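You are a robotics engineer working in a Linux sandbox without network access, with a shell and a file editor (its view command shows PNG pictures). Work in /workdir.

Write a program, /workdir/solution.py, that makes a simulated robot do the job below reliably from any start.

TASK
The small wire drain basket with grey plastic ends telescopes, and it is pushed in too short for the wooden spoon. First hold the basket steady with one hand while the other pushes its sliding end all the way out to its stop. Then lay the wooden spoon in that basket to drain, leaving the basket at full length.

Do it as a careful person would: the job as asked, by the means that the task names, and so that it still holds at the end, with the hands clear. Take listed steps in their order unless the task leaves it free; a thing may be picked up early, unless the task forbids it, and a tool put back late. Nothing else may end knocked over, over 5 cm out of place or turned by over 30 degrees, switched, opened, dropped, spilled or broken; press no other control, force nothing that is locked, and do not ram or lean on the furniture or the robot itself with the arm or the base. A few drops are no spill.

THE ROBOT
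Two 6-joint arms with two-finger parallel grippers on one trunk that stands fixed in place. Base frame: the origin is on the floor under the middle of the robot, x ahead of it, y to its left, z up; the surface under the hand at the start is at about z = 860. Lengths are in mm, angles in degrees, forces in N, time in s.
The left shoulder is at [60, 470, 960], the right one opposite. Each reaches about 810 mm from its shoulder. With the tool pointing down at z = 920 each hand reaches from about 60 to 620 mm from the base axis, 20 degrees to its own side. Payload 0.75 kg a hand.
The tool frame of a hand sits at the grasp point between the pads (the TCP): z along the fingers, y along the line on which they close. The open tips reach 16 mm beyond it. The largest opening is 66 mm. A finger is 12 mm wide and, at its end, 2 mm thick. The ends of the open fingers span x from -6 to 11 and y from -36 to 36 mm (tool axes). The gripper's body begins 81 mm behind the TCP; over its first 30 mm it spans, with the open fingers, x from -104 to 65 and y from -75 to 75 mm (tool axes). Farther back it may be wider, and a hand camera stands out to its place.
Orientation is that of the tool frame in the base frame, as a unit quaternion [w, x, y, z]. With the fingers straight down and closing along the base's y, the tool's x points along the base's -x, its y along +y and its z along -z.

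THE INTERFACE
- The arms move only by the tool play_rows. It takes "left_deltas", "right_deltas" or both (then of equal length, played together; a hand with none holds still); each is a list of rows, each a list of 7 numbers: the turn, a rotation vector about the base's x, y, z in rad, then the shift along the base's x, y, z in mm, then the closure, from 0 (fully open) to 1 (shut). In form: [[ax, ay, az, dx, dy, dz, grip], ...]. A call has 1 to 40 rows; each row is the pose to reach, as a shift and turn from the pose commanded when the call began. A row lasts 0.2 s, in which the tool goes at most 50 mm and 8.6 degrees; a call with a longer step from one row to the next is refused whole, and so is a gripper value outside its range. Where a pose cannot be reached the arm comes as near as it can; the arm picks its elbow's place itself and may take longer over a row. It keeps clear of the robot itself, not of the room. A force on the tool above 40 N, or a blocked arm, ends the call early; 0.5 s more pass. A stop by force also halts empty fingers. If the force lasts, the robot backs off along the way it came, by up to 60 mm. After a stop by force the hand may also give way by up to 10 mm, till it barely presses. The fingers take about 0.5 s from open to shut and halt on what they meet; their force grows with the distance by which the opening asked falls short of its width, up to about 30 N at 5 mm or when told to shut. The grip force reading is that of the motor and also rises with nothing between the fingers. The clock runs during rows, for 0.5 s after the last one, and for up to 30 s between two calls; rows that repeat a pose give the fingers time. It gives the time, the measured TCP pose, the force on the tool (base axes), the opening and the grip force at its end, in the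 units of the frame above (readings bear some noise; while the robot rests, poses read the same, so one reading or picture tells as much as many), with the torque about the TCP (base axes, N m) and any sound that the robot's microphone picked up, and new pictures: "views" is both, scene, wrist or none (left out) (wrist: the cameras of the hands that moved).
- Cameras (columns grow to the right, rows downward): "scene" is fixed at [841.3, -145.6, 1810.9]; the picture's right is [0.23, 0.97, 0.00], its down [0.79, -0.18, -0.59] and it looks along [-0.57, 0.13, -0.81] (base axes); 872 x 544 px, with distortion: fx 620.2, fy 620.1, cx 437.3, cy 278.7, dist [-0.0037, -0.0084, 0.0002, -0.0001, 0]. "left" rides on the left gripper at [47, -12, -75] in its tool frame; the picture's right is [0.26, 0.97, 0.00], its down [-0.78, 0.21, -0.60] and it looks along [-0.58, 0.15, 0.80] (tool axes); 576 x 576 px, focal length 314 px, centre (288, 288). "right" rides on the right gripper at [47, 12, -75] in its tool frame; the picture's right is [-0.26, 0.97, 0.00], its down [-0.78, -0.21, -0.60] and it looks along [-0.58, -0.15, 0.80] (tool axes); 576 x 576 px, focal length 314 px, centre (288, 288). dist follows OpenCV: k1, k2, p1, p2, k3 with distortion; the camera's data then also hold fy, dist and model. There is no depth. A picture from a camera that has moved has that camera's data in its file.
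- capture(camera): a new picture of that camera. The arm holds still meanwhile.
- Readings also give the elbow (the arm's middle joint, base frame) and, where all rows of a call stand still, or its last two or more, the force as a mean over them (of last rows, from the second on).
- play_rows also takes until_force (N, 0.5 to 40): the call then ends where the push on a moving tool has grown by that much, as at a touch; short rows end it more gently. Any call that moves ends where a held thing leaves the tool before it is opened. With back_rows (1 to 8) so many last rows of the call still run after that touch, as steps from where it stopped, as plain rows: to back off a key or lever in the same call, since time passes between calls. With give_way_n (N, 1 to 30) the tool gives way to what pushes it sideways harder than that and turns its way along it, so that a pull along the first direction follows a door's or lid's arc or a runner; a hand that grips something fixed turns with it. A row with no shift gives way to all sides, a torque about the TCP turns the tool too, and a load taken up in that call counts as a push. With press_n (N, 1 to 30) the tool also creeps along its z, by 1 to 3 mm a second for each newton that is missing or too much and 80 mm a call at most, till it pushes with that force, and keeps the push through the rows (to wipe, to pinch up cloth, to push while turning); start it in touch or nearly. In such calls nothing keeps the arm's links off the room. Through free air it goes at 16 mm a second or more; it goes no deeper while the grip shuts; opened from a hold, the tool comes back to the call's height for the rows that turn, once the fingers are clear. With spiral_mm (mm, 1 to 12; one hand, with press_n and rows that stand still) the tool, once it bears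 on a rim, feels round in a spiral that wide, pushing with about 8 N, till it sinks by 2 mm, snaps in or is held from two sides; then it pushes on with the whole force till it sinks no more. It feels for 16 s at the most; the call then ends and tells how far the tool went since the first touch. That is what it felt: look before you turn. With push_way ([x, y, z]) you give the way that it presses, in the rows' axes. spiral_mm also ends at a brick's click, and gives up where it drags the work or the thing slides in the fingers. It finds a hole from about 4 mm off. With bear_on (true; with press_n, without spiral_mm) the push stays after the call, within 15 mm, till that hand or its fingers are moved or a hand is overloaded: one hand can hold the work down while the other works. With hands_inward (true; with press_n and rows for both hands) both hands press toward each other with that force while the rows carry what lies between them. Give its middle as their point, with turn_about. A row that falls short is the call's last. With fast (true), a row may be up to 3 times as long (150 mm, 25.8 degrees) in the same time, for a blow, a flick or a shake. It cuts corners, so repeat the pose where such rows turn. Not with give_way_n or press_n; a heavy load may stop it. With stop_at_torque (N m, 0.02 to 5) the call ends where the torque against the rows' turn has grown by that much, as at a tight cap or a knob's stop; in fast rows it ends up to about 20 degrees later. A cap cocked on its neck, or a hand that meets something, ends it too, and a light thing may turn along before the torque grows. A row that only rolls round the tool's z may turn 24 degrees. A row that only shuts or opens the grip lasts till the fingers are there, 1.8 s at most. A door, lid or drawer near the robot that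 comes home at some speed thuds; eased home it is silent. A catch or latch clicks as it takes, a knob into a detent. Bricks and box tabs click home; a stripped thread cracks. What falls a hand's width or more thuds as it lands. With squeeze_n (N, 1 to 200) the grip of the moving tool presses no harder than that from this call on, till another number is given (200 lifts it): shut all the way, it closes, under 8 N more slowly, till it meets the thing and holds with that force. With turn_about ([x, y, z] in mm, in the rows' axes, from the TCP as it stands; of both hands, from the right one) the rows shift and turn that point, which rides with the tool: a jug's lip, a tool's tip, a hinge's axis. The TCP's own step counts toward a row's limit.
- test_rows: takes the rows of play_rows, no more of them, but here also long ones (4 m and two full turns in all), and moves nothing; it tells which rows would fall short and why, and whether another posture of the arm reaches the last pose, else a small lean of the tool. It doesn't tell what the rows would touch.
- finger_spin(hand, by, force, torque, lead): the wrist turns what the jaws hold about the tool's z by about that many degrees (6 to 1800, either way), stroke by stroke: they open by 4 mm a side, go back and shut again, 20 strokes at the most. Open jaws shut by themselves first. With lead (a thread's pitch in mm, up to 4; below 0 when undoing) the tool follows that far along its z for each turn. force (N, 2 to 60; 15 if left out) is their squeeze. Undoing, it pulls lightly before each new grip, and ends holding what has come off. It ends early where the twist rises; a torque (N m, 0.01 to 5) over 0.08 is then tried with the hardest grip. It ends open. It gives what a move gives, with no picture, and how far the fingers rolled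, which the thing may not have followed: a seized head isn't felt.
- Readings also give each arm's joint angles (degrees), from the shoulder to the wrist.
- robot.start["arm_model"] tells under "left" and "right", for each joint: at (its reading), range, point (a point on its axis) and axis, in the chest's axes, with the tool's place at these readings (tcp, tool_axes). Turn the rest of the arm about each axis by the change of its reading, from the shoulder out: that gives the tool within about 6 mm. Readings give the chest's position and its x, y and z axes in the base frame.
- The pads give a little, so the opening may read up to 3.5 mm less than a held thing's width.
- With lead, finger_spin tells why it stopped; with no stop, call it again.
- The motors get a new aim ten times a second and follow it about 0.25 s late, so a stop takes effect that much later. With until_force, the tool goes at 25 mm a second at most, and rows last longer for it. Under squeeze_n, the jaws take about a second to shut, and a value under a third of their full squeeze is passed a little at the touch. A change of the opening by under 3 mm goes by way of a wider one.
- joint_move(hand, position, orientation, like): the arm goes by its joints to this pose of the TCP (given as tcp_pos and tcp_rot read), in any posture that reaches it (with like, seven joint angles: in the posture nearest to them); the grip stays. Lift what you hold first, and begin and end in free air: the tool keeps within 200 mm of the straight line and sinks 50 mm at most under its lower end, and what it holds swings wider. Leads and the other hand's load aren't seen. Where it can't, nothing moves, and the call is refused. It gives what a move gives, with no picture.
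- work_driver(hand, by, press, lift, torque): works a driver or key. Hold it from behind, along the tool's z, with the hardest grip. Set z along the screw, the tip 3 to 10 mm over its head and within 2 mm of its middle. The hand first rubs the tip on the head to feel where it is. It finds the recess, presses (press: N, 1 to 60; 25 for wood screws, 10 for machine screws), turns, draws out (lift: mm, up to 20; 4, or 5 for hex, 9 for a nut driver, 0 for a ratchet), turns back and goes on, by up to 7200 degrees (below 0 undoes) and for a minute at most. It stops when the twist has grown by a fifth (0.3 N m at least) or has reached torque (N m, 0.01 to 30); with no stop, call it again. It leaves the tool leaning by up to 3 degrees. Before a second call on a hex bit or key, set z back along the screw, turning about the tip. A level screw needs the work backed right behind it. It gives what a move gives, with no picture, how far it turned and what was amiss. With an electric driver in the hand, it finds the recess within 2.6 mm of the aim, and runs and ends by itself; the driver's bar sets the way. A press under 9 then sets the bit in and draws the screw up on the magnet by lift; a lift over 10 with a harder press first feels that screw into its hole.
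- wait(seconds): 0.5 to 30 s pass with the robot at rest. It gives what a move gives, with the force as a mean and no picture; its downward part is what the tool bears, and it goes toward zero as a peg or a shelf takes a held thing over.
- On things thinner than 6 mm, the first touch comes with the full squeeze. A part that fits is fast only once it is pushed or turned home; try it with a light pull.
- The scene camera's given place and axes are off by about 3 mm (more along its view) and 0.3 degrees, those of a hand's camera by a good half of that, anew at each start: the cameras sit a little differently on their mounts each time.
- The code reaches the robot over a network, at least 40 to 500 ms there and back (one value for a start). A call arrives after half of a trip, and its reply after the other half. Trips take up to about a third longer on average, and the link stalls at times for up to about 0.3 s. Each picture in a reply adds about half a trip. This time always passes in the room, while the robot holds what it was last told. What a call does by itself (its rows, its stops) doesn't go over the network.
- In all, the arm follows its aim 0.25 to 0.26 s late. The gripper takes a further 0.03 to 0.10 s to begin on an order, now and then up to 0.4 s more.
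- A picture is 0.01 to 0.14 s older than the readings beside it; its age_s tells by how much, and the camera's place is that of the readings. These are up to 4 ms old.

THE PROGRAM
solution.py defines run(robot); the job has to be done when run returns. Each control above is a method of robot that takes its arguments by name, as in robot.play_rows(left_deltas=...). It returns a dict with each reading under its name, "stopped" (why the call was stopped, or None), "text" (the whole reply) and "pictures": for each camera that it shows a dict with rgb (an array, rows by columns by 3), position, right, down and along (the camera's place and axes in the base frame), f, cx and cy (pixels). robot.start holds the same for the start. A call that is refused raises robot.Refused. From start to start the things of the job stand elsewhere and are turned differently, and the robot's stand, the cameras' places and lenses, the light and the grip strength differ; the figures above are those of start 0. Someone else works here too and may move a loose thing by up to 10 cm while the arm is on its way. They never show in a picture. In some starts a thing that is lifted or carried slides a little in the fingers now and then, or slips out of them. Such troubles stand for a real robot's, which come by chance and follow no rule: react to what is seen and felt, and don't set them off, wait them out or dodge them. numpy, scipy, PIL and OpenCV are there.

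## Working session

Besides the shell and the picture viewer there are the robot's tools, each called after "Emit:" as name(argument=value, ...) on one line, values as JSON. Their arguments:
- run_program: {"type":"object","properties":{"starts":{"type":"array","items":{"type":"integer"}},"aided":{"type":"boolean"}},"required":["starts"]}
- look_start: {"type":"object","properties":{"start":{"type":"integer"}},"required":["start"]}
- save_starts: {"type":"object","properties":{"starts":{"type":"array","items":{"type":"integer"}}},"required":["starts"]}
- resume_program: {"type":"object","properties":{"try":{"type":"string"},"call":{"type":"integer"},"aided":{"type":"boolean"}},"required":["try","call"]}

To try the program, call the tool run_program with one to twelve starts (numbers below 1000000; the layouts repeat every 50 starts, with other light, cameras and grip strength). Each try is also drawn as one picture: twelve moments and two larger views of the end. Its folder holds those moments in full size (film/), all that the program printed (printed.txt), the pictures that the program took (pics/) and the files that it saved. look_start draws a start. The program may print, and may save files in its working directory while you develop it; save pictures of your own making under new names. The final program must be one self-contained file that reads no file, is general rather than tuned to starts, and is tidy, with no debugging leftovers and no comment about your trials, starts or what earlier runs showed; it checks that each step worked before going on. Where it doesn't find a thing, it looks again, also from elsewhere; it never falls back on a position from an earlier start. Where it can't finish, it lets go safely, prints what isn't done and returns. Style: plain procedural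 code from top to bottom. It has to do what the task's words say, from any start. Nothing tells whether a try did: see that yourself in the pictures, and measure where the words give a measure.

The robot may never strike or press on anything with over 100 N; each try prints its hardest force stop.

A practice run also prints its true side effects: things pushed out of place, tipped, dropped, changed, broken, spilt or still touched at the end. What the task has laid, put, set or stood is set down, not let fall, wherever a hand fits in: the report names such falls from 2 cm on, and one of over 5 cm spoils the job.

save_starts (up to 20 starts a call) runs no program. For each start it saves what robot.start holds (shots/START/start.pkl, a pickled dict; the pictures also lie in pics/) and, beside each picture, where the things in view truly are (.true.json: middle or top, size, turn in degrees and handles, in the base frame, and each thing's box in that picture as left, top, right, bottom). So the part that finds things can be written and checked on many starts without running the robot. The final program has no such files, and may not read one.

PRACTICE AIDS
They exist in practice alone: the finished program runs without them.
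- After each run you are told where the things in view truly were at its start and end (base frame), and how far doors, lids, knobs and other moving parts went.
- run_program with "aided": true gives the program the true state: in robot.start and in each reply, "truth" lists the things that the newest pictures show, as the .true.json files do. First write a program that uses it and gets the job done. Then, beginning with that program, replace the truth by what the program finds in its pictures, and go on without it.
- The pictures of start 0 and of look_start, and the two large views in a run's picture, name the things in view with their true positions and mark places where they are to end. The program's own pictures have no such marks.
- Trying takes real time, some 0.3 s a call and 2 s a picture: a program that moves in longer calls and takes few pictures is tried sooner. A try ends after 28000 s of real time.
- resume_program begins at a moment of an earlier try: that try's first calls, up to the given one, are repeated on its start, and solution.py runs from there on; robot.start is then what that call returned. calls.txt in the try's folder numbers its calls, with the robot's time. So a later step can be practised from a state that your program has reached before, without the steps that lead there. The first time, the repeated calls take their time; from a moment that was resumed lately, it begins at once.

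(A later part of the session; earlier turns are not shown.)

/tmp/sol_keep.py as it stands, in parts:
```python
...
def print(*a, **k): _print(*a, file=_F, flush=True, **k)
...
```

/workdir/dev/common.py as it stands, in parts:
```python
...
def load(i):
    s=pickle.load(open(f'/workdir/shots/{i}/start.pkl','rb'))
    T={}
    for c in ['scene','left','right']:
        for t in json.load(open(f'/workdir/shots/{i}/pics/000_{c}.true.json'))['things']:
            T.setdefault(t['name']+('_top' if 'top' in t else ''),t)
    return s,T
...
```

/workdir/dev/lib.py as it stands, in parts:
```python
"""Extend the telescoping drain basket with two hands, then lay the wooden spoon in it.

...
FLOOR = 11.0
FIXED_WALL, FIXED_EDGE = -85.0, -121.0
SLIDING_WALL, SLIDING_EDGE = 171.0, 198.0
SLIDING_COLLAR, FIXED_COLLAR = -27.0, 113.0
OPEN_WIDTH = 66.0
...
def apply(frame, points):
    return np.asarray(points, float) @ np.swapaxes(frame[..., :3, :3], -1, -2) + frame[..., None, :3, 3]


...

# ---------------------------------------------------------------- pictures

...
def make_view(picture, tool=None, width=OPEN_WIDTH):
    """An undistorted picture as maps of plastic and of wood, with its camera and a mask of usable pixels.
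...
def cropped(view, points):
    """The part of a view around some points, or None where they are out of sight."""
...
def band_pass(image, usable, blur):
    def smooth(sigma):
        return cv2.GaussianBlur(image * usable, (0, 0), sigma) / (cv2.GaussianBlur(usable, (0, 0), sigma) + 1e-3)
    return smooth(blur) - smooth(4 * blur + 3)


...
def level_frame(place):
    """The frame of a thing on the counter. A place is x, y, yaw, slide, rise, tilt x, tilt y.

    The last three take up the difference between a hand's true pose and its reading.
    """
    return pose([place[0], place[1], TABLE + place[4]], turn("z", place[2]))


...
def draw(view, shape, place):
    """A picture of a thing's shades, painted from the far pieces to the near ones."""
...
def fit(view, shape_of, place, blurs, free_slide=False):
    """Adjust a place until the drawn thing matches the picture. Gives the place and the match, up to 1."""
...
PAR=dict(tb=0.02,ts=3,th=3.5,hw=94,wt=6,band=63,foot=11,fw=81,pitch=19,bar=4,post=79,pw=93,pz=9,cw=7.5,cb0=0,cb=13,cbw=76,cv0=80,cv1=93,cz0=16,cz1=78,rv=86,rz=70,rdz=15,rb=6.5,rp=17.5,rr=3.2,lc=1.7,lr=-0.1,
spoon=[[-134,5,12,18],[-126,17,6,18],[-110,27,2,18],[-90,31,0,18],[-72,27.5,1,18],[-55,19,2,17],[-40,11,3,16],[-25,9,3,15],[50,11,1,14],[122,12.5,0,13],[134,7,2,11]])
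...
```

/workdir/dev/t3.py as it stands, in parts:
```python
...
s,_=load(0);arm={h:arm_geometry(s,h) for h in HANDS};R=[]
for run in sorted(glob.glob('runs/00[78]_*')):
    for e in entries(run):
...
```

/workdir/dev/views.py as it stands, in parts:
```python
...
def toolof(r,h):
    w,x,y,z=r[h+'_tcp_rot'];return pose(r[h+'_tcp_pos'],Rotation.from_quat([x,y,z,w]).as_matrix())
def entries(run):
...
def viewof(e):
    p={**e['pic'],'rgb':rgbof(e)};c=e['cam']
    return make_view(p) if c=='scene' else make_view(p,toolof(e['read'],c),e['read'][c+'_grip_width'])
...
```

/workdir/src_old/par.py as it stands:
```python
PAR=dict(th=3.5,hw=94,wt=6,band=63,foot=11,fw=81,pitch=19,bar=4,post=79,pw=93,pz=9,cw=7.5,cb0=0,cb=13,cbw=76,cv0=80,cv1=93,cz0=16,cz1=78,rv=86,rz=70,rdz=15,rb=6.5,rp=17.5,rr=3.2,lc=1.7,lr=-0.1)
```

```bash
cd /workdir; cat > dev/calib.py <<'E'
from views import *
import lib,time
kind=sys.argv[1]
E=[];seen=[]
for run in sorted(glob.glob('runs/00[78]_*')):
    for e in entries(run):
        if e['kind']!=kind or e['match']<0.6: continue
        t=toolof(e['read'],e['cam'])
        if any(r==run and np.abs(t-o)[:3,3].max()<25 for r,o in seen): continue
        seen.append((run,t));E.append(e)
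E=E[::max(1,len(E)//36)][:44]
S=[]
for i in range(0,40,4 if kind=='basket' else 2):
    s,T=load(i);V=make_view(s['pictures']['scene']);t=T['drain basket' if kind=='basket' else 'wooden spoon']
    S.append((V,np.array([*t['centre'][:2],t['yaw'],0,0,0,0.])))
sh=basket_shape if kind=='basket' else spoon_shape
D=[[viewof(e),e['place'].copy()] for e in E]+[[V,fit(V,sh,p,(5,2.5,1))[0]] for V,p in S]
for d in D:
    if d[0]['tool'] is None: d[0]=cropped(d[0],apply(level_frame(d[1]),sh(0)['pieces'].reshape(-1,3)))
print(len(E),len(S))
if kind=='basket':
    keys=['th','hw','wt','band','foot','fw','pitch','bar','post','pw','cw','cb','cbw','cv0','cv1','cz0','cz1','lc','lr','rr','rb','FIXED_WALL','FIXED_EDGE','SLIDING_WALL','SLIDING_EDGE','SLIDING_COLLAR','FIXED_COLLAR']
    st=np.array([{'lc':.15,'lr':.08,'pitch':.3,'bar':.5,'rr':.5}.get(k,1.) for k in keys])
    def get(): return np.array([PAR[k] if k in PAR else getattr(lib,k) for k in keys],float)
    def put(x):
        for k,v in zip(keys,x):
            if k in PAR: PAR[k]=v
            else: setattr(lib,k,v)
else:
    A=np.array(PAR['spoon'],float);idx=[(i,1) for i in range(len(A))]+[(i,3) for i in range(len(A))]+[(i,2) for i in range(len(A))]+[(0,0),(len(A)-1,0)]
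    keys=idx;st=np.ones(len(idx))
    def get(): return np.array([PAR['spoon'][i][j] for i,j in idx],float)
    def put(x):
        for (i,j),v in zip(idx,x): PAR['spoon'][i][j]=v
x0=get();sig=st*(3 if kind=='basket' else 2.5)
for it in range(5):
    x=get();H=np.zeros((len(x),)*2);g=np.zeros(len(x));ms=[]
    for d in D:
        V=d[0];d[1],m=fit(V,sh,d[1],(2.5,1)[it>0:]) if V['tool'] is not None else (d[1],0);p=d[1];pic,us=V[sh(0)['stuff']]
        bp=lambda a:band_pass(a,us,1.2)
        want=bp(pic);dr=bp(draw(V,sh(p[3]),p));near=us*(cv2.GaussianBlur(np.abs(dr),(0,0),2)>0.02)
        ms.append((near*want*dr).sum()/np.sqrt((near*want**2).sum()*(near*dr**2).sum()))
        gain=(near*want*dr).sum()/(near*dr**2).sum();res=(want-gain*dr)/gain;w=(near/(1+(res/.25)**2)).ravel();J=[]
        for k in range(len(x)):
            pr=[]
            for s_ in (1,-1): put(x+s_*st[k]*np.eye(len(x))[k]);pr.append(draw(V,sh(p[3]),p))
            J.append(bp(pr[0]-pr[1]).ravel()/2/st[k])
        put(x);fr=[0,1,2]+[4,5,6]*(V['tool'] is not None);ps=np.array([1,1,.5,1,1.5,.4,.4])
        for k in fr: J.append(bp(draw(V,sh(p[3]),p+ps[k]*np.eye(7)[k])-draw(V,sh(p[3]),p-ps[k]*np.eye(7)[k])).ravel()/2/ps[k])
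        J.append(dr.ravel());J=np.array(J);sc=60/((w*res.ravel()**2).sum());N=(J*w)@J.T*sc;b=J@(w*res.ravel())*sc;n=len(x)
        pri=np.r_[np.array([0,0,0,0,1/4,1/2.5,1/2.5])[fr]**2,0]+1e-6;N[n:,n:]+=np.diag(pri);b[n:]-=pri*np.r_[p[fr],0]
        K=N[:n,n:]@np.linalg.inv(N[n:,n:]);H+=N[:n,:n]-K@N[n:,:n];g+=b[:n]-K@b[n:]
        if V['tool'] is None: d[1][fr]+=np.linalg.solve(N[n:,n:],b[n:])[:3]
    dx=np.linalg.solve(H+np.diag(1/sig**2),g-(x-x0)/sig**2);put(x+np.clip(dx*1.3,-2*st,2*st))
    P=np.array([d[1] for d in D[:len(E)]]);print(it,np.mean(ms[:len(E)]).round(3),np.mean(ms[len(E):]).round(3),'rise',P[:,4].mean().round(1),P[:,4].std().round(1),flush=True)
print(dict(zip(keys,get().round(1).tolist())) if kind=='basket' else np.round(PAR['spoon'],1).tolist())
E
export OMP_NUM_THREADS=1; (sed -i 's/ts=3/ts=1/' dev/lib.py; timeout 560 python dev/calib.py basket > /tmp/a 2>&1 & timeout 560 python dev/calib.py spoon > /tmp/b 2>&1; wait); cat /tmp/a /tmp/b
```

```text
44 10
0 0.812 0.856 rise -2.9 4.0
1 0.843 0.875 rise -1.7 3.7
2 0.853 0.876 rise -1.2 3.4
3 0.856 0.875 rise -1.0 3.3
4 0.857 0.875 rise -0.9 3.2
{'th': 0.4, 'hw': 93.3, 'wt': 4.6, 'band': 66.0, 'foot': 15.3, 'fw': 78.5, 'pitch': 18.8, 'bar': 3.3, 'post': 79.7, 'pw': 91.4, 'cw': 7.6, 'cb': 12.4, 'cbw': 77.7, 'cv0': 80.8, 'cv1': 89.7, 'cz0': 16.1, 'cz1': 75.2, 'lc': 1.9, 'lr': -0.4, 'rr': 3.0, 'rb': 7.2, 'FIXED_WALL': -85.4, 'FIXED_EDGE': -121.0, 'SLIDING_WALL': 170.4, 'SLIDING_EDGE': 196.4, 'SLIDING_COLLAR': -27.3, 'FIXED_COLLAR': 112.3}
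28 20
0 0.83 0.869 rise -8.1 4.0
1 0.94 0.92 rise -2.1 1.6
2 0.95 0.926 rise -0.3 2.0
3 0.95 0.927 rise -0.3 2.0
4 0.95 0.927 rise -0.1 2.0
[[-132.4, 3.6, 13.7, 16.8], [-126.0, 18.0, 9.3, 17.6], [-110.0, 26.9, 5.3, 20.4], [-90.0, 30.9, -0.7, 20.9], [-72.0, 26.7, -0.7, 17.2], [-55.0, 18.2, 1.2, 14.4], [-40.0, 9.4, 1.1, 12.6], [-25.0, 6.7, 3.4, 12.5], [50.0, 8.0, 0.4, 11.9], [122.0, 11.3, -3.5, 10.6], [132.9, 8.7, 1.0, 9.2]]
```

```bash
cd /workdir; ls; wc -l src/*; cat dev/mk.sh; cat src/par.py; cat src/a_head.py
```

```text
dev
pics
runs
shots
solution.py
src
src_old
start0
   64 src/a_head.py
  270 src/b_see.py
  139 src/c_move.py
  197 src/d_plan.py
   98 src/e_plan2.py
  249 src/f_job.py
    2 src/par.py
 1019 total
cd /workdir; cat src/[a-z]_*.py src/par.py > dev/lib.py; echo 'def note(*a): pass' >> dev/lib.py; cat dev/lib.py dev/hooks.py > solution.py
PAR=dict(tb=0.02,ts=3,th=3.5,hw=94,wt=6,band=63,foot=11,fw=81,pitch=19,bar=4,post=79,pw=93,pz=9,cw=7.5,cb0=0,cb=13,cbw=76,cv0=80,cv1=93,cz0=16,cz1=78,rv=86,rz=70,rdz=15,rb=6.5,rp=17.5,rr=3.2,lc=1.7,lr=-0.1,
spoon=[[-134,5,12,18],[-126,17,6,18],[-110,27,2,18],[-90,31,0,18],[-72,27.5,1,18],[-55,19,2,17],[-40,11,3,16],[-25,9,3,15],[50,11,1,14],[122,12.5,0,13],[134,7,2,11]])
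"""Extend the telescoping drain basket with two hands, then lay the wooden spoon in it.

Lengths are in mm. Poses are 4 x 4 matrices. The basket's own frame has u along the rods
toward the sliding end, v across them and z up from the counter.
"""
import itertools

import cv2
import numpy as np
from scipy.spatial.transform import Rotation

TABLE = 860.0
TRAVEL = 110.0
RIM = 81.0
FLOOR = 11.0
FIXED_WALL, FIXED_EDGE = -85.0, -121.0
SLIDING_WALL, SLIDING_EDGE = 171.0, 198.0
SLIDING_COLLAR, FIXED_COLLAR = -27.0, 113.0
OPEN_WIDTH = 66.0
TIP = 16.0
HOVER = 75.0
RUN_UP = 20.0
CARRY = 115.0
PICK_WIDTH, RELEASE_WIDTH = 50.0, 40.0
FULL = 105.0
LEAST_MATCH, GOOD_MATCH = 0.5, 0.65
RELAY_COST = 2.5
HANDS = ("left", "right")
OTHER = {"left": "right", "right": "left"}
DOWN = np.diag([-1.0, 1.0, -1.0])
CORNERS = np.array(list(itertools.product((0, 1), repeat=3)))


# ---------------------------------------------------------------- geometry

def turn(axis, degrees):
    """Rotation matrices about one of the axes x, y and z."""
    vectors = np.outer(degrees, np.eye(3)["xyz".index(axis)])
    return Rotation.from_rotvec(vectors, degrees=True).as_matrix().reshape(np.shape(degrees) + (3, 3))


def pose(position, rotation):
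    position, rotation = np.asarray(position, float), np.asarray(rotation, float)
    out = np.zeros(np.broadcast_shapes(position.shape[:-1], rotation.shape[:-2]) + (4, 4))
    out[..., :3, :3], out[..., :3, 3], out[..., 3, 3] = rotation, position, 1.0
    return out


def shifted(frame, shift):
    return pose(frame[..., :3, 3] + shift, frame[..., :3, :3])


def apply(frame, points):
    return np.asarray(points, float) @ np.swapaxes(frame[..., :3, :3], -1, -2) + frame[..., None, :3, 3]


def wrap(degrees):
    return (degrees + 180.0) % 360.0 - 180.0


def rotation_between(start, end):
    return Rotation.from_matrix(end[:3, :3] @ start[:3, :3].T).as_rotvec()
```

```bash
cd /workdir; cat src/b_see.py
```

```text
# ---------------------------------------------------------------- pictures

def finger_corners(width, side):
    """Corners of one finger's hull in the tool frame."""
    rings = ((TIP, -6, 8, 3), (-25, -18, 20, 17), (-55, -27, 28, 27), (-80, -20, 20, 28))
    return np.array([[x, side * (width / 2 + y), z] for z, x0, x1, thick in rings for x in (x0, x1) for y in (0, thick)])


def make_view(picture, tool=None, width=OPEN_WIDTH):
    """An undistorted picture as maps of plastic and of wood, with its camera and a mask of usable pixels.

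    Colour ratios hardly depend on shading: against the counter the plastic is bluer and the
    wood far redder. For a hand camera, tool is that hand's pose and width its opening.
    """
    rgb = np.asarray(picture["rgb"], np.float32)
    lens = np.array([picture["f"], picture.get("fy", picture["f"]), picture["cx"] - 0.5, picture["cy"] - 0.5])
    if picture.get("dist") is not None:
        matrix = np.array([[lens[0], 0, lens[2]], [0, lens[1], lens[3]], [0, 0, 1]])
        rgb = cv2.undistort(rgb, matrix, np.asarray(picture["dist"], float))
    if tool is not None:
        rgb = cv2.resize(rgb, None, fx=0.5, fy=0.5, interpolation=cv2.INTER_AREA)
        lens = np.r_[lens[:2] / 2, lens[2:] / 2 - 0.25]
    rgb = cv2.GaussianBlur(rgb, (0, 0), 0.6)
    axes = Rotation.from_matrix(np.array([picture["right"], picture["down"], picture["along"]]).T).as_matrix()
    view = {"camera": pose(picture["position"], axes), "lens": lens, "tool": tool}
    hidden = np.zeros(rgb.shape[:2], np.uint8)
    if tool is not None:
        for side in (-1, 1):
            outline = project(view, apply(tool, finger_corners(width, side)))
            cv2.fillConvexPoly(hidden, cv2.convexHull(outline.astype(np.int32)), 1)
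        hidden = cv2.dilate(hidden, np.ones((7, 7), np.uint8))
    light = rgb.max(2)
    usable = (hidden == 0) & (light > 20)
    log = np.log(rgb + 8)
    counter = usable & (rgb[..., 1] >= np.percentile(rgb[..., 1][usable], 50))
    blue, red = (ratio - np.median(ratio[counter]) for ratio in (log[..., 2] - log[..., 0], log[..., 0] - log[..., 1]))
    view["plastic"] = np.stack([np.clip(blue, -0.1, 0.3), usable & (red < 0.25)]).astype(np.float32)
    view["wood"] = np.stack([0.6 * np.clip(np.minimum(red, -0.65 * blue) - 0.08, 0, 0.25), usable]).astype(np.float32)
    return view


def project(view, points):
    local = (points - view["camera"][:3, 3]) @ view["camera"][:3, :3]
    return local[..., :2] / np.maximum(local[..., 2:], 3.0) * view["lens"][:2] + view["lens"][2:]


def sample(view, image, points):
    pixels = project(view, points).astype(np.float32)
    return cv2.remap(image, pixels[..., 0], pixels[..., 1], cv2.INTER_LINEAR)


def cropped(view, points):
    """The part of a view around some points, or None where they are out of sight."""
    size = view["wood"].shape[:0:-1]
    pixels = project(view, points)
    low, high = np.clip(pixels.min(0) - 25, 0, size).astype(int), np.clip(pixels.max(0) + 25, 0, size).astype(int)
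    if (high - low).min() < 40:
        return None
    part = {name: view[name][:, low[1]:high[1], low[0]:high[0]] for name in ("plastic", "wood")}
    return {**view, **part, "lens": view["lens"] - np.r_[0, 0, low]}


def band_pass(image, usable, blur):
    def smooth(sigma):
        return cv2.GaussianBlur(image * usable, (0, 0), sigma) / (cv2.GaussianBlur(usable, (0, 0), sigma) + 1e-3)
    return smooth(blur) - smooth(4 * blur + 3)


# ---------------------------------------------------------------- the two things

def basket_shape(slide):
    """The basket as convex pieces with their shades, and the bars that mark it from above.

    A bar is u, z, its extent along u and v, and the axis of a plan across which it is a ridge.
    """
    rows = []

    def add(shade, u0, u1, v0, v1, z0, z1, pieces=1):
        cuts = np.linspace(v0, v1, pieces + 1)
        rows.extend((shade, u0, u1, a, b, z0, z1) for a, b in zip(cuts, cuts[1:]))

    for wall, edge in ((FIXED_WALL, FIXED_EDGE), (SLIDING_WALL + slide, SLIDING_EDGE + slide)):
        back = wall + PAR['wt'] * np.sign(edge - wall)
        add(1, wall, edge, -PAR['hw'], PAR['hw'], RIM - PAR['th'], RIM, 4)
        add(1, wall, back, -PAR['pw'], PAR['pw'], PAR['band'], RIM - PAR['th'], 4)
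        add(1, wall, back, -PAR['fw'], PAR['fw'], 0, PAR['foot'], 4)
        for bar in (np.arange(8) - 3.5) * PAR['pitch']:
            add(1, wall, back, bar - PAR['bar'], bar + PAR['bar'], PAR['foot'], PAR['band'])
        for side in (-1, 1):
            add(1, wall, back, side * PAR['post'], side * PAR['pw'], PAR['pz'], PAR['band'])
    h = PAR['cw']
    for collar in (SLIDING_COLLAR + slide, FIXED_COLLAR):
        add(PAR['lc'], collar - h, collar + h, -PAR['cbw'], PAR['cbw'], PAR['cb0'], PAR['cb'], 4)
        for side in (-1, 1):
            add(PAR['lc'], collar - h, collar + h, side * PAR['cv0'], side * PAR['cv1'], PAR['cz0'], PAR['cz1'])
    rods = [(k % 2, (k - 4) * PAR['rp'], PAR['rb']) for k in range(9)]
    rods += [(k % 2, side * PAR['rv'], PAR['rz'] - k * PAR['rdz']) for k in range(4) for side in (-1, 1)]
    spans = ((FIXED_WALL, SLIDING_COLLAR + slide - h, (0,)), (SLIDING_COLLAR + slide + h, FIXED_COLLAR - h, (0, 1)),
             (FIXED_COLLAR + h, SLIDING_WALL + slide, (1,)))
    r = PAR['rr']
    for start, end, halves in spans:
        for half, v, z in rods:
            if half in halves:
                add(PAR['lr'], start, end, v - r, v + r, z - r, z + r)
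    rows = np.array(rows)
    bars = [((FIXED_WALL + FIXED_EDGE) / 2, RIM, 28, 164, 1), ((SLIDING_WALL + SLIDING_EDGE) / 2 + slide, RIM, 28, 164, 1),
            (SLIDING_COLLAR + slide, FLOOR, 20, 164, 1), (FIXED_COLLAR, FLOOR, 20, 164, 1)]
    return {"stuff": "plastic", "shades": rows[:, 0], "pieces": rows[:, CORNERS + [1, 3, 5]], "bars": bars, "trust": PAR["tb"]}


def spoon_shape(_slide=0.0):
    """The spoon in the same terms. Its u runs from the bowl to the handle's end."""
    # u, half width, underside, top
    sections = np.array(PAR['spoon'], float)
    rings = np.array([[[u, side * half * share, z] for side in (-1, 1)
                       for share, z in ((0.4, low), (1, 0.3 * low + 0.7 * top), (0.8, top))] for u, half, low, top in sections])
    pieces = np.concatenate([rings[:-1], rings[1:]], axis=1)
    bars = [(-88, 14, 60, 52, 0), (-88, 14, 60, 52, 0), (-10, 10, 52, 20, 0), (40, 10, 52, 20, 0), (90, 10, 52, 20, 0)]
    return {"stuff": "wood", "shades": np.ones(len(pieces)), "pieces": pieces, "bars": bars, "trust": PAR["ts"]}


# ---------------------------------------------------------------- finding things in a view

def level_frame(place):
    """The frame of a thing on the counter. A place is x, y, yaw, slide, rise, tilt x, tilt y.

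    The last three take up the difference between a hand's true pose and its reading.
    """
    return pose([place[0], place[1], TABLE + place[4]], turn("z", place[2]))


def hand_tilt(place):
    return Rotation.from_rotvec([place[5], place[6], 0.0], degrees=True).as_matrix()


def target(place, local):
    """The reading at which a hand has a given pose in the frame of a thing that it has seen."""
    tool = level_frame(place) @ local
    return pose(tool[:3, 3], hand_tilt(place) @ tool[:3, :3])


def seen_frame(view, place):
    """The frame of a thing as it appears to a camera that is taken to be where it is read."""
    if view["tool"] is None:
        return level_frame(place)
    pivot, tilt = view["tool"][:3, 3], hand_tilt(place)
    return pose(pivot - tilt @ pivot, tilt) @ level_frame(place)


def draw(view, shape, place):
    """A picture of a thing's shades, painted from the far pieces to the near ones."""
    frame, pieces = seen_frame(view, place), shape["pieces"]
    eye = apply(np.linalg.inv(frame), view["camera"][None, :3, 3])[0]
    gap = np.abs(np.clip(eye, pieces.min(1), pieces.max(1)) - eye)
    order = np.lexsort((-gap[:, 1] - gap[:, 2], -np.round(gap[:, 0], 1)))
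    corners = apply(frame, pieces)
    pixels = project(view, corners)
    size = view["wood"].shape[:0:-1]
    ahead = ((corners - view["camera"][:3, 3]) @ view["camera"][:3, 2]).min(1) > 3
    shown = ahead & (pixels.max(1) > 0).all(1) & (pixels.min(1) < size).all(1)
    fine = np.round((pixels * 3 + 1) * 16).astype(np.int32)
    image = np.full((size[1] * 3, size[0] * 3), 50, np.uint8)
    for i in order[shown[order]]:
        cv2.fillConvexPoly(image, cv2.convexHull(fine[i]), int(50 + 100 * shape["shades"][i]), cv2.LINE_8, 4)
    return (cv2.resize(image, size, interpolation=cv2.INTER_AREA).astype(np.float32) - 50) / 100


def fit(view, shape_of, place, blurs, free_slide=False):
    """Adjust a place until the drawn thing matches the picture. Gives the place and the match, up to 1."""
    place = np.array(place, float)
    shape = shape_of(place[3])
    points = apply(level_frame(place), shape["pieces"].reshape(-1, 3))
    part = cropped(view, points) if view["tool"] is None else view
    if part is None:
        return place, 0.0
    picture, usable = part[shape["stuff"]]
    free = [0, 1, 2] + [3] * free_slide + [4, 5, 6] * (view["tool"] is not None)
    stiffness = np.array([0, 0, 0, 0, 1 / 12, 1 / 5, 1 / 5])[free] ** 2
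    pixel = np.linalg.norm(points.mean(0) - view["camera"][:3, 3]) / view["lens"][0]
    match = 0.0
    for blur in blurs:
        wanted = band_pass(picture, usable, blur)
        steps = max(0.5 * blur, 0.8) * pixel * np.array([1, 1, 0.5, 1, 1.5, 0.35, 0.35])
        for _ in range(8):
            shape = shape_of(place[3])
            drawn = band_pass(draw(part, shape, place), usable, blur)
            near = usable * (cv2.GaussianBlur(np.abs(drawn), (0, 0), 2 * blur) > 0.02)
            if near.sum() < 500:
                return place, 0.0
            match = (near * wanted * drawn).sum() / np.sqrt((near * wanted ** 2).sum() * (near * drawn ** 2).sum() + 1e-9)
            gain = max((near * wanted * drawn).sum() / (near * drawn ** 2).sum(), 0.06)
            residual = wanted - gain * drawn
            weight = (near / (1 + (residual / 0.03) ** 2)).ravel()
            slopes = []
            for k in free:
                ends = [place + sign * steps[k] * np.eye(7)[k] for sign in (1, -1)]
                pair = [draw(part, shape_of(end[3]) if k == 3 else shape, end) for end in ends]
                slopes.append(gain * band_pass(pair[0] - pair[1], usable, blur).ravel() / 2)
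            slopes = np.array(slopes)
            normal = (slopes * weight) @ slopes.T
            prior = shape["trust"] * np.trace(normal) / len(free) * stiffness / steps[0] ** 2
            normal += np.diag(prior * steps[free] ** 2 + 0.002 * np.trace(normal) / len(free) + 1e-9)
            change = np.linalg.solve(normal, slopes @ (weight * residual.ravel()) - prior * steps[free] * place[free])
            change *= min(1.4, 4 / max(np.abs(change).max(), 1e-6))
            place[free] += change * steps[free]
            place[3] = np.clip(place[3], -5, TRAVEL + 8)
            if np.abs(change).max() < 0.2:
                break
    return place, float(match)


def guesses(view, shape_of, around, radius, turns, count):
    """Places near a given one where a thing's bars show best in plans of the view."""
    shape, cell = shape_of(around[3]), 4.0
    ticks = np.arange(-radius - 340, radius + 340, cell)
    along, across = np.meshgrid(ticks, ticks)
    picture = np.clip(view[shape["stuff"]].prod(0), -0.03, 0.22)
    found = []
    for yaw in around[2] + turns:
        frame = seen_frame(view, np.r_[around[:2], yaw, around[3:]])
        plans = {z: sample(view, picture, apply(frame, np.stack([along, across, np.full_like(along, z)], -1)))
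                 for z in {bar[1] for bar in shape["bars"]}}
        score = np.zeros(along.shape)
        for u, z, length, width, axis in shape["bars"]:
            size = (int(length / cell), int(width / cell))
            bar = cv2.blur(plans[z], size)
            ridge = bar - (np.roll(bar, size[1 - axis], axis) + np.roll(bar, -size[1 - axis], axis)) / 2
            score += np.roll(np.sqrt(np.clip(ridge, 0, 0.12)), -round(u / cell), 1)
        score[np.hypot(along, across) > radius] = 0
        for _ in range(3):
            i = np.unravel_index(score.argmax(), score.shape)
            shift = turn("z", yaw) @ [along[i], across[i], 0]
            found.append((score[i], np.r_[around[:2] + shift[:2], wrap(yaw), around[3:]]))
            score[np.hypot(along - along[i], across - across[i]) < 40] = 0
    places = []
    for _, place in sorted(found, key=lambda item: -item[0]):
        if all(np.hypot(*(place - other)[:2]) > 35 or abs(wrap(place[2] - other[2])) > 15 for other in places):
            places.append(place)
    return places[:count]


def best_fit(view, shape_of, places, free_slide=False):
    """The best of the fits from several places, and its match."""
    coarse, fine = ((5, 2.5), (2.5, 1)) if view["tool"] is None else ((10, 5), (2.5, 1))
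    rough = sorted((fit(view, shape_of, place, coarse, free_slide) for place in places), key=lambda found: -found[1])
    return max((fit(view, shape_of, place, fine, free_slide) for place, _ in rough[:3]), key=lambda found: found[1])


def end_for_end(place):
    """The place of a basket with the same outline and its two ends exchanged."""
    reach = FIXED_WALL + SLIDING_WALL + place[3]
    x, y, _ = level_frame(place)[:3, 3] + reach * level_frame(place)[:3, 0]
    return np.r_[x, y, wrap(place[2] + 180), place[3:]]


def search_basket(view, slides, last):
    """Find the basket anywhere on the counter, trying some slides. Gives its place and the match."""
    places = [place for slide in slides
              for place in guesses(view, basket_shape, np.array([450, 50, 0, slide, 0, 0, 0]), 450, np.arange(0, 180, 5.0), 4)]
    place, _ = best_fit(view, basket_shape, places, True)
    ways = [way for way in (place, end_for_end(place)) if last is None or abs(wrap(way[2] - last[2])) <= 90]
    return best_fit(view, basket_shape, ways, True)


def search_spoon(view):
    """Find the spoon anywhere on the counter. Gives its place and the match."""
    around = np.array([400, 0, 0, 0, 0, 0, 0.0])
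    return best_fit(view, spoon_shape, guesses(view, spoon_shape, around, 450, np.arange(0, 360, 6.0), 4))
```

```bash
cd /workdir; cat src/c_move.py src/d_plan.py
```

```text
# ---------------------------------------------------------------- moving

def tool_pose(rig, hand):
    reading = rig["reading"]
    w, x, y, z = reading[hand + "_tcp_rot"]
    return pose(reading[hand + "_tcp_pos"], Rotation.from_quat([x, y, z, w]).as_matrix())


def opening(rig, hand):
    return rig["reading"][hand + "_grip_width"]


def line(start, end, step):
    """Poses along a straight move, at most a step and 8 degrees apart."""
    shift, rotation = end[:3, 3] - start[:3, 3], rotation_between(start, end)
    count = int(max(np.linalg.norm(shift) / step, np.degrees(np.linalg.norm(rotation)) / 8)) + 1
    shares = np.arange(1, count + 1)[:, None] / count
    return pose(start[:3, 3] + shares * shift, Rotation.from_rotvec(shares * rotation).as_matrix() @ start[:3, :3])


def command_for(arm, joints, senses):
    """The pose to command so that joints which trail by their friction come to rest at these angles.

    A sense is 1 for a joint that last turned up its scale and -1 for one that turned down it.
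    The shoulder's friction grows with the arm's reach.
    """
    tool = links_for(arm, joints)[1]
    reach = np.linalg.norm((tool[..., :3, 3] - 100 * tool[..., :3, 2] - arm["shoulder"])[..., :2], axis=-1)
    slack = np.array([0.12, 0.0, 0.3, 0.12, 0.2, 0.12]) + np.multiply.outer(reach, [0, 0.002, 0, 0, 0, 0])
    sag = np.array([0.0, 0.0, 0.45, 0.0, 0.1, 0.0]) + np.multiply.outer(reach, [0, 0.0028, 0, 0, 0, 0])
    return links_for(arm, joints - sag + slack * senses)[1]


def send(rig, hand, origin, commands, **options):
    rows = [[*rotation_between(origin, tool).tolist(), *(tool - origin)[:3, 3].tolist(), rig["closure"][hand]]
            for tool in commands]
    rig["reading"] = rig["robot"].play_rows(**{hand + "_deltas": rows}, **options)
    return rig["reading"]["stopped"]


def play(rig, hand, path, **options):
    """Take a hand along some poses, reckoned from where it is read. Gives the reason of an early stop, or None."""
    arm, senses = rig["arm"][hand], rig["senses"][hand]
    joints = joints_for(arm, np.array([tool_pose(rig, hand), *path]))
    commands = [command_for(arm, joints[0], senses)]
    for last, wanted in zip(joints, joints[1:]):
        turning = (wanted - last) * senses < -0.04
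        senses[turning] *= -1
        if turning[1]:
            commands.extend(line(commands[-1], command_for(arm, last, senses), 45))
        commands.extend(line(commands[-1], command_for(arm, wanted, senses), 45))
    for first in range(0, len(commands) - 1, 40):
        stopped = send(rig, hand, commands[first], commands[first + 1:first + 41], **options)
        if stopped:
            return stopped
    return None


def slide_to(rig, hand, goal, step=15.0, **options):
    return play(rig, hand, line(tool_pose(rig, hand), goal, step), **options)


def miss(rig, hand, goal):
    return np.linalg.norm((tool_pose(rig, hand) - goal)[:3, 3])


def settle_at(rig, hand, goal, within=3.0, step=15.0):
    """Move in a line and correct until the reading agrees. True where the hand got near the goal."""
    for _ in range(4):
        if slide_to(rig, hand, goal, step):
            return False
        if miss(rig, hand, goal) < within:
            break
    return miss(rig, hand, goal) < within + 8


def set_opening(rig, hand, width, **options):
    rig["closure"][hand] = float(np.clip(1 - width / OPEN_WIDTH, 0, 1))
    send(rig, hand, np.eye(4), [np.eye(4)] * 2, **options)


def joint_path(arm, waypoints):
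    """Poses along straight moves of the joints through some waypoints."""
    path = []
    for start, end in zip(waypoints, waypoints[1:]):
        fine = links_for(arm, np.linspace(joints_for(arm, start), joints_for(arm, end), 41))[1]
        length = max(np.linalg.norm(np.diff(fine[:, :3, 3], axis=0), axis=1).max() / 32,
                     max(np.linalg.norm(rotation_between(a, b)) for a, b in zip(fine, fine[1:])) / np.radians(6.5))
        count = int(40 * length) + 2
        path.extend(links_for(arm, np.linspace(joints_for(arm, start), joints_for(arm, end), count))[1][1:])


def raised(arm, tool, height):
    """A pose at least this high, drawn toward the shoulder as far as the reach demands."""
    inward = np.r_[(arm["shoulder"] - tool[:3, 3])[:2], 0]
    inward /= np.linalg.norm(inward)
    tools = shifted(tool, np.outer(np.arange(0, 200, 10), inward) + [0, 0, max(height - tool[2, 3], 0)])
    return tools[np.argmin(strain(arm, tools) + 0.1 * np.arange(len(tools)))]


def parking_pose(rig, hand):
    return pose(rig["arm"][hand]["shoulder"] + [240, 0, 170], DOWN)


def route(rig, hand, goal, other=None):
    """A path through free air over the things on the counter, and its least gap to the other arm."""
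    arm, start = rig["arm"][hand], tool_pose(rig, hand)
    other = tool_pose(rig, OTHER[hand]) if other is None else other
    lowest = min(TABLE + 135, start[2, 3] - 20, goal[2, 3] - 20)
    far = np.linalg.norm((goal - start)[:3, 3]) > 90 or np.linalg.norm(rotation_between(start, goal)) > 0.6
    options = [] if far else [[start, goal]]
    for height in (TABLE + 185, TABLE + 250):
        options.append([start, raised(arm, start, height), raised(arm, goal, height), goal])
    options.append([start, raised(arm, start, TABLE + 250), parking_pose(rig, hand), raised(arm, goal, TABLE + 250), goal])
    best = None
    for waypoints in options:
        path = joint_path(arm, waypoints)
        gap = min(arms_gap(rig, {hand: tool, OTHER[hand]: other}) for tool in path[::-2])
        if path[:, 2, 3].min() >= lowest and (best is None or gap > best[1]):
            best = (path, gap)
        if best is not None and best[1] > 45:
            break
    return best or (path, gap)


def travel(rig, hand, goal):
    """Carry a hand through free air to a pose. True where it got there."""
    path, _ = route(rig, hand, goal)
    return play(rig, hand, path) is None and settle_at(rig, hand, goal, 5.0)


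def look(rig, camera):
    picture = rig["robot"].capture(camera=camera)["pictures"][camera]
    if camera == "scene":
        return make_view(picture)
    return make_view(picture, tool_pose(rig, camera), opening(rig, camera))


# ---------------------------------------------------------------- the arms and what they must keep clear of

def arm_geometry(start, hand):
    model = start["arm_model"][hand]
    shoulder, elbow, wrist = (np.array(model["point"][k]) for k in (1, 3, 5))
    return {"shoulder": shoulder + start["chest position"], "upper": np.linalg.norm(elbow - shoulder),
            "fore": np.linalg.norm(wrist - elbow), "hand": np.linalg.norm(np.array(model["tcp"]) - wrist)}


def joints_for(arm, tool):
    """Waist, upper arm's lean, elbow's bend and three wrist angles. The bend is 0 out of reach."""
    wrist = tool[..., :3, 3] - arm["hand"] * tool[..., :3, 2] - arm["shoulder"]
    upper, fore = arm["upper"], arm["fore"]
    waist = np.degrees(np.arctan2(wrist[..., 1], wrist[..., 0]))
    bend = np.arccos(np.clip(((wrist ** 2).sum(-1) - upper ** 2 - fore ** 2) / (2 * upper * fore), -1, 1))
    lean = (np.arctan2(np.hypot(wrist[..., 0], wrist[..., 1]), wrist[..., 2])
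            - np.arctan2(fore * np.sin(bend), upper + fore * np.cos(bend)))
    rest = np.swapaxes(turn("z", waist) @ turn("y", np.degrees(lean + bend)), -1, -2) @ tool[..., :3, :3]
    angles = (lean, bend, np.arctan2(rest[..., 1, 2], rest[..., 0, 2]), np.arccos(np.clip(rest[..., 2, 2], -1, 1)),
              np.arctan2(rest[..., 2, 1], -rest[..., 2, 0]))
    return np.stack([waist, *np.degrees(angles)], -1)


def links_for(arm, joints):
    """Elbow and tool pose for some joint angles."""
    waist, lean, bend, roll, pitch, spin = np.moveaxis(joints, -1, 0)
    elbow = arm["shoulder"] + arm["upper"] * (turn("z", waist) @ turn("y", lean))[..., 2]
    forearm = turn("z", waist) @ turn("y", lean + bend)
    axes = forearm @ turn("z", roll) @ turn("y", pitch) @ turn("z", spin)
    return elbow, pose(elbow + arm["fore"] * forearm[..., 2] + arm["hand"] * axes[..., 2], axes)


def shortfall(value, good, bad):
    """A cost that is 0 at a good value, rises to 1 near a bad one and is prohibitive beyond."""
    share = np.maximum((value - good) / (bad - good), 0)
    return share ** 2 + 100 * (share >= 1)


def cheapest(plans):
    return min((plan for plan in plans if plan is not None and plan["cost"] < 100), key=lambda plan: plan["cost"], default=None)


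def strain(arm, tool):
    """The cost of the posture for a tool pose: high near a straight arm or a joint's limit."""
    _, lean, bend, roll, pitch, spin = np.moveaxis(joints_for(arm, tool), -1, 0)
    return (2 * shortfall(bend, 42, 18) + shortfall(bend, 135, 155) + shortfall(lean, 68, 78)
            + shortfall(np.abs(roll), 90, 140) + shortfall(pitch, 112, 122) + shortfall(pitch, 30, 12)
            + shortfall(np.abs(spin), 140, 165))


def body_points():
    """Points over the gripper's rail, its two cameras and the wrist, in the tool frame."""
    boxes = (((-30, 25), (-76, 76), (-118, -78)), ((25, 66), (-22, 22), (-85, -65)),
             ((-108, -30), (-25, 25), (-135, -88)), ((-35, 35), (-35, 35), (-235, -118)))
    ticks = [[np.linspace(a, b, int(np.ceil((b - a) / step)) + 1) for a, b in box] for box, step in zip(boxes, (20, 22, 26, 40))]
    return np.array([point for axes in ticks for point in itertools.product(*axes)])


def finger_points(width):
    rings = np.array([finger_corners(width, side).reshape(4, 4, 3) for side in (-1, 1)])
    return np.concatenate([(rings[:, :-1] + k * np.diff(rings, axis=1)).reshape(-1, 3) for k in (0, 0.25, 0.5, 0.75)])


def basket_gap(points, slide):
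    """The least distance from points in the basket's frame to its ends, sides and floor, or the counter."""
    far = SLIDING_EDGE + slide
    boxes = (((FIXED_EDGE, 0, 0), (FIXED_WALL, 94, RIM)), ((SLIDING_WALL + slide, 0, 0), (far, 94, RIM)),
             ((FIXED_EDGE, 79, 0), (far, 94, RIM - 4)), ((FIXED_EDGE, 0, 0), (far, 94, FLOOR)))
    folded = np.stack([points[..., 0], np.abs(points[..., 1]), points[..., 2]], -1)
    gaps = [np.linalg.norm(folded - np.clip(folded, low, high), axis=-1) for low, high in boxes]
    return np.min([*gaps, points[..., 2]], axis=(0, -1))


def overhang(rig, frame, points):
    """How far points reach out of the space between the robot and the basket, where other things stand."""
    corners = apply(frame, [[u, v, 0] for u in (FIXED_EDGE, SLIDING_EDGE + TRAVEL) for v in (-94, 94)])[:, :2]
    front = [rig["arm"][hand]["shoulder"][:2] + [ahead, 0] for hand in HANDS for ahead in (-200, 330)]
    hull = cv2.convexHull(np.float32([*corners, *front]))[:, 0].astype(float)
    edges = np.roll(hull, -1, 0) - hull
    normals = np.c_[edges[:, 1], -edges[:, 0]] / np.linalg.norm(edges, axis=1)[:, None]
    outside = (points[..., :2] @ normals.T - (normals * hull).sum(1)).max(-1)
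    return np.minimum(outside, TABLE + 240 - points[..., 2]).max(-1)


def arm_points(arm, tool):
    """Points over a whole arm, and the thickness round each."""
    elbow, _ = links_for(arm, joints_for(arm, tool))
    wrist = tool[:3, 3] - arm["hand"] * tool[:3, 2]
    links = np.r_[np.linspace(arm["shoulder"], elbow, 8), np.linspace(elbow, wrist, 10)]
    hand = apply(tool, np.r_[body_points()[::2], finger_corners(OPEN_WIDTH, 1), finger_corners(OPEN_WIDTH, -1)])
    return np.r_[links, hand], np.r_[np.full(len(links), 45.0), np.full(len(hand), 4.0)]


def arms_gap(rig, tools):
    (a, thick_a), (b, thick_b) = (arm_points(rig["arm"][hand], tools[hand]) for hand in HANDS)
    return (np.linalg.norm(a[:, None] - b[None], axis=-1) - thick_a[:, None] - thick_b).min()


# ---------------------------------------------------------------- planning the two hands at the basket

def end_approaches(forward_leans, spins):
    """Ways to stand over an end of the basket: offset across it, two leans and the tool's axes."""
    v, side, forward, spin = np.array(list(itertools.product(
        (-60, -30, 0, 30, 60), np.arange(-56, 57, 8), forward_leans, spins))).T
    return v, side, forward, turn("y", -forward) @ turn("x", side) @ turn("z", spin) @ DOWN


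def backed_off(tool, height):
    """The pose drawn back along the fingers until it is this much higher."""
    return shifted(tool, height * tool[..., :3, 2] / tool[..., 2:3, 2])


def stations_cost(rig, hand, frame, stations):
    """The cost of reach and clearance over some (tool pose in the basket's frame, slide) pairs."""
    costs = []
    for local, slide in stations:
        tool = frame @ local
        reach = strain(rig["arm"][hand], tool)
        cost, some = reach.copy(), reach < 100
        cost[some] += shortfall(basket_gap(apply(local[some], body_points()), slide), 25, 6)
        cost[some] += (np.maximum(overhang(rig, frame, apply(tool[some], body_points()[::2])) + 15, 0) / 35) ** 2
        costs.append(cost)
    return np.max(costs, axis=0)


def view_cost(local):
    """The cost of a hand camera that looks along the counter rather than down on it."""
    return 1.5 * (1 + (local[..., :3, :3] @ np.array([-0.58, 0, 0.81]))[..., 2]) ** 2


def hold_options(rig, hand, frame, slide):
    """Grips on the rim of the fixed end, best first, in the basket's frame."""
    v, side, forward, axes = end_approaches(np.arange(-32, 41, 8), (-90, 90))
    rim = np.stack([np.full(len(v), (FIXED_WALL + FIXED_EDGE) / 2), v, np.full(len(v), RIM)], -1)
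    grips = pose(rim + 10 * axes[..., 2], axes)
    cost = stations_cost(rig, hand, frame, ((grips, slide), (backed_off(grips, HOVER), slide)))
    cost += (side / 45) ** 2 + ((forward - 10) / 24) ** 2 + 0.4 * (v / 60) ** 2 + view_cost(grips)
    cost += 0.5 * (axes[:, 1, 0] * v < 0)
    return [(cost[i], grips[i]) for i in np.argsort(cost)[:60] if cost[i] < 100]


def push_options(rig, hand, frame, slide):
    """Ways to set fingers against the inside of the sliding end, best first: cost, pose and opening.

    Shut fingers push where there is room. An open hand astride the rim pushes with its inner
    finger where the end moves toward the arm, and two fingertips do it at the edge of the reach.
    """
    ways = ((0, (-90, 90), np.arange(-8, 57, 8), 45, 16, 0.0),
            (OPEN_WIDTH, (-90, 90), np.arange(-32, 17, 8), 52, 0, 0.4),
            (26, (0, 180), np.arange(24, 65, 8), 56, 30, 0.5))
    options = []
    for width, spins, leans, tip_height, liked, extra in ways:
        v, side, forward, axes = end_approaches(leans, spins)
        fingers = finger_points(width) @ np.swapaxes(axes, -1, -2)
        pushing = np.ones(fingers.shape[:2], bool)
        if width == OPEN_WIDTH:
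            pushing = np.outer(axes[:, 0, 1], finger_points(width)[:, 1]) < 0
        height = tip_height - np.where(pushing, fingers[..., 2], 99).min(1)
        pushing &= fingers[..., 2] + height[:, None] < RIM + 3
        lead = np.where(pushing, fingers[..., 0], -99).max(1)
        touches = pose(np.stack([SLIDING_WALL + slide - lead, v, height], -1), axes)
        before = shifted(touches, [-RUN_UP, 0, 0])
        after = shifted(touches, [TRAVEL - slide + 10, 0, 0])
        cost = stations_cost(rig, hand, frame, ((before, slide), (backed_off(before, HOVER), slide), (after, TRAVEL + 10)))
        cost += extra + (side / 50) ** 2 + ((forward - liked) / 32) ** 2 + 0.8 * (v / 60) ** 2 + view_cost(touches)
        across = np.where(fingers[..., 2] + height[:, None] < RIM, np.abs(fingers[..., 1] + v[:, None]), 0).max(1)
        cost += shortfall(across, 55, 72) + shortfall(fingers[..., 2].min(1) + height, 30, 14)
        options += [(cost[i], touches[i], width) for i in np.flatnonzero(cost < 100)]
    return sorted(options, key=lambda option: option[0])[:60]


def plan_extension(rig, basket, draw):
    """Choose the holding hand, its grip and the other hand's push. None where the arms can't do it.

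    Draw is how far the holding hand first pulls the basket toward the robot.
    """
    slide = basket[3]
    frame = shifted(level_frame(basket), [-draw, 0, 0])
    pairs = []
    for holder in HANDS:
        holds = hold_options(rig, holder, level_frame(basket), slide)
        pushes = push_options(rig, OTHER[holder], frame, slide)
        pairs += [(a + b + draw / 10, holder, grip, touch, width)
                  for (a, grip), (b, touch, width) in itertools.product(holds, pushes)]
    best = None
    for cost, holder, grip, touch, width in sorted(pairs, key=lambda pair: pair[0])[:1500]:
        if best is not None and cost >= best["cost"]:
            break
        before = shifted(touch, [-RUN_UP, 0, 0])
        stations = (before, backed_off(before, HOVER), shifted(touch, [TRAVEL - slide, 0, 0]))
        gap = min(arms_gap(rig, {holder: frame @ grip, OTHER[holder]: frame @ tool}) for tool in stations)
        cost += 2 * shortfall(gap, 70, 25)
        if cost < 100 and (best is None or cost < best["cost"]):
            best = {"cost": cost, "holder": holder, "grip": grip, "touch": touch, "width": width, "draw": draw}
    return best
```

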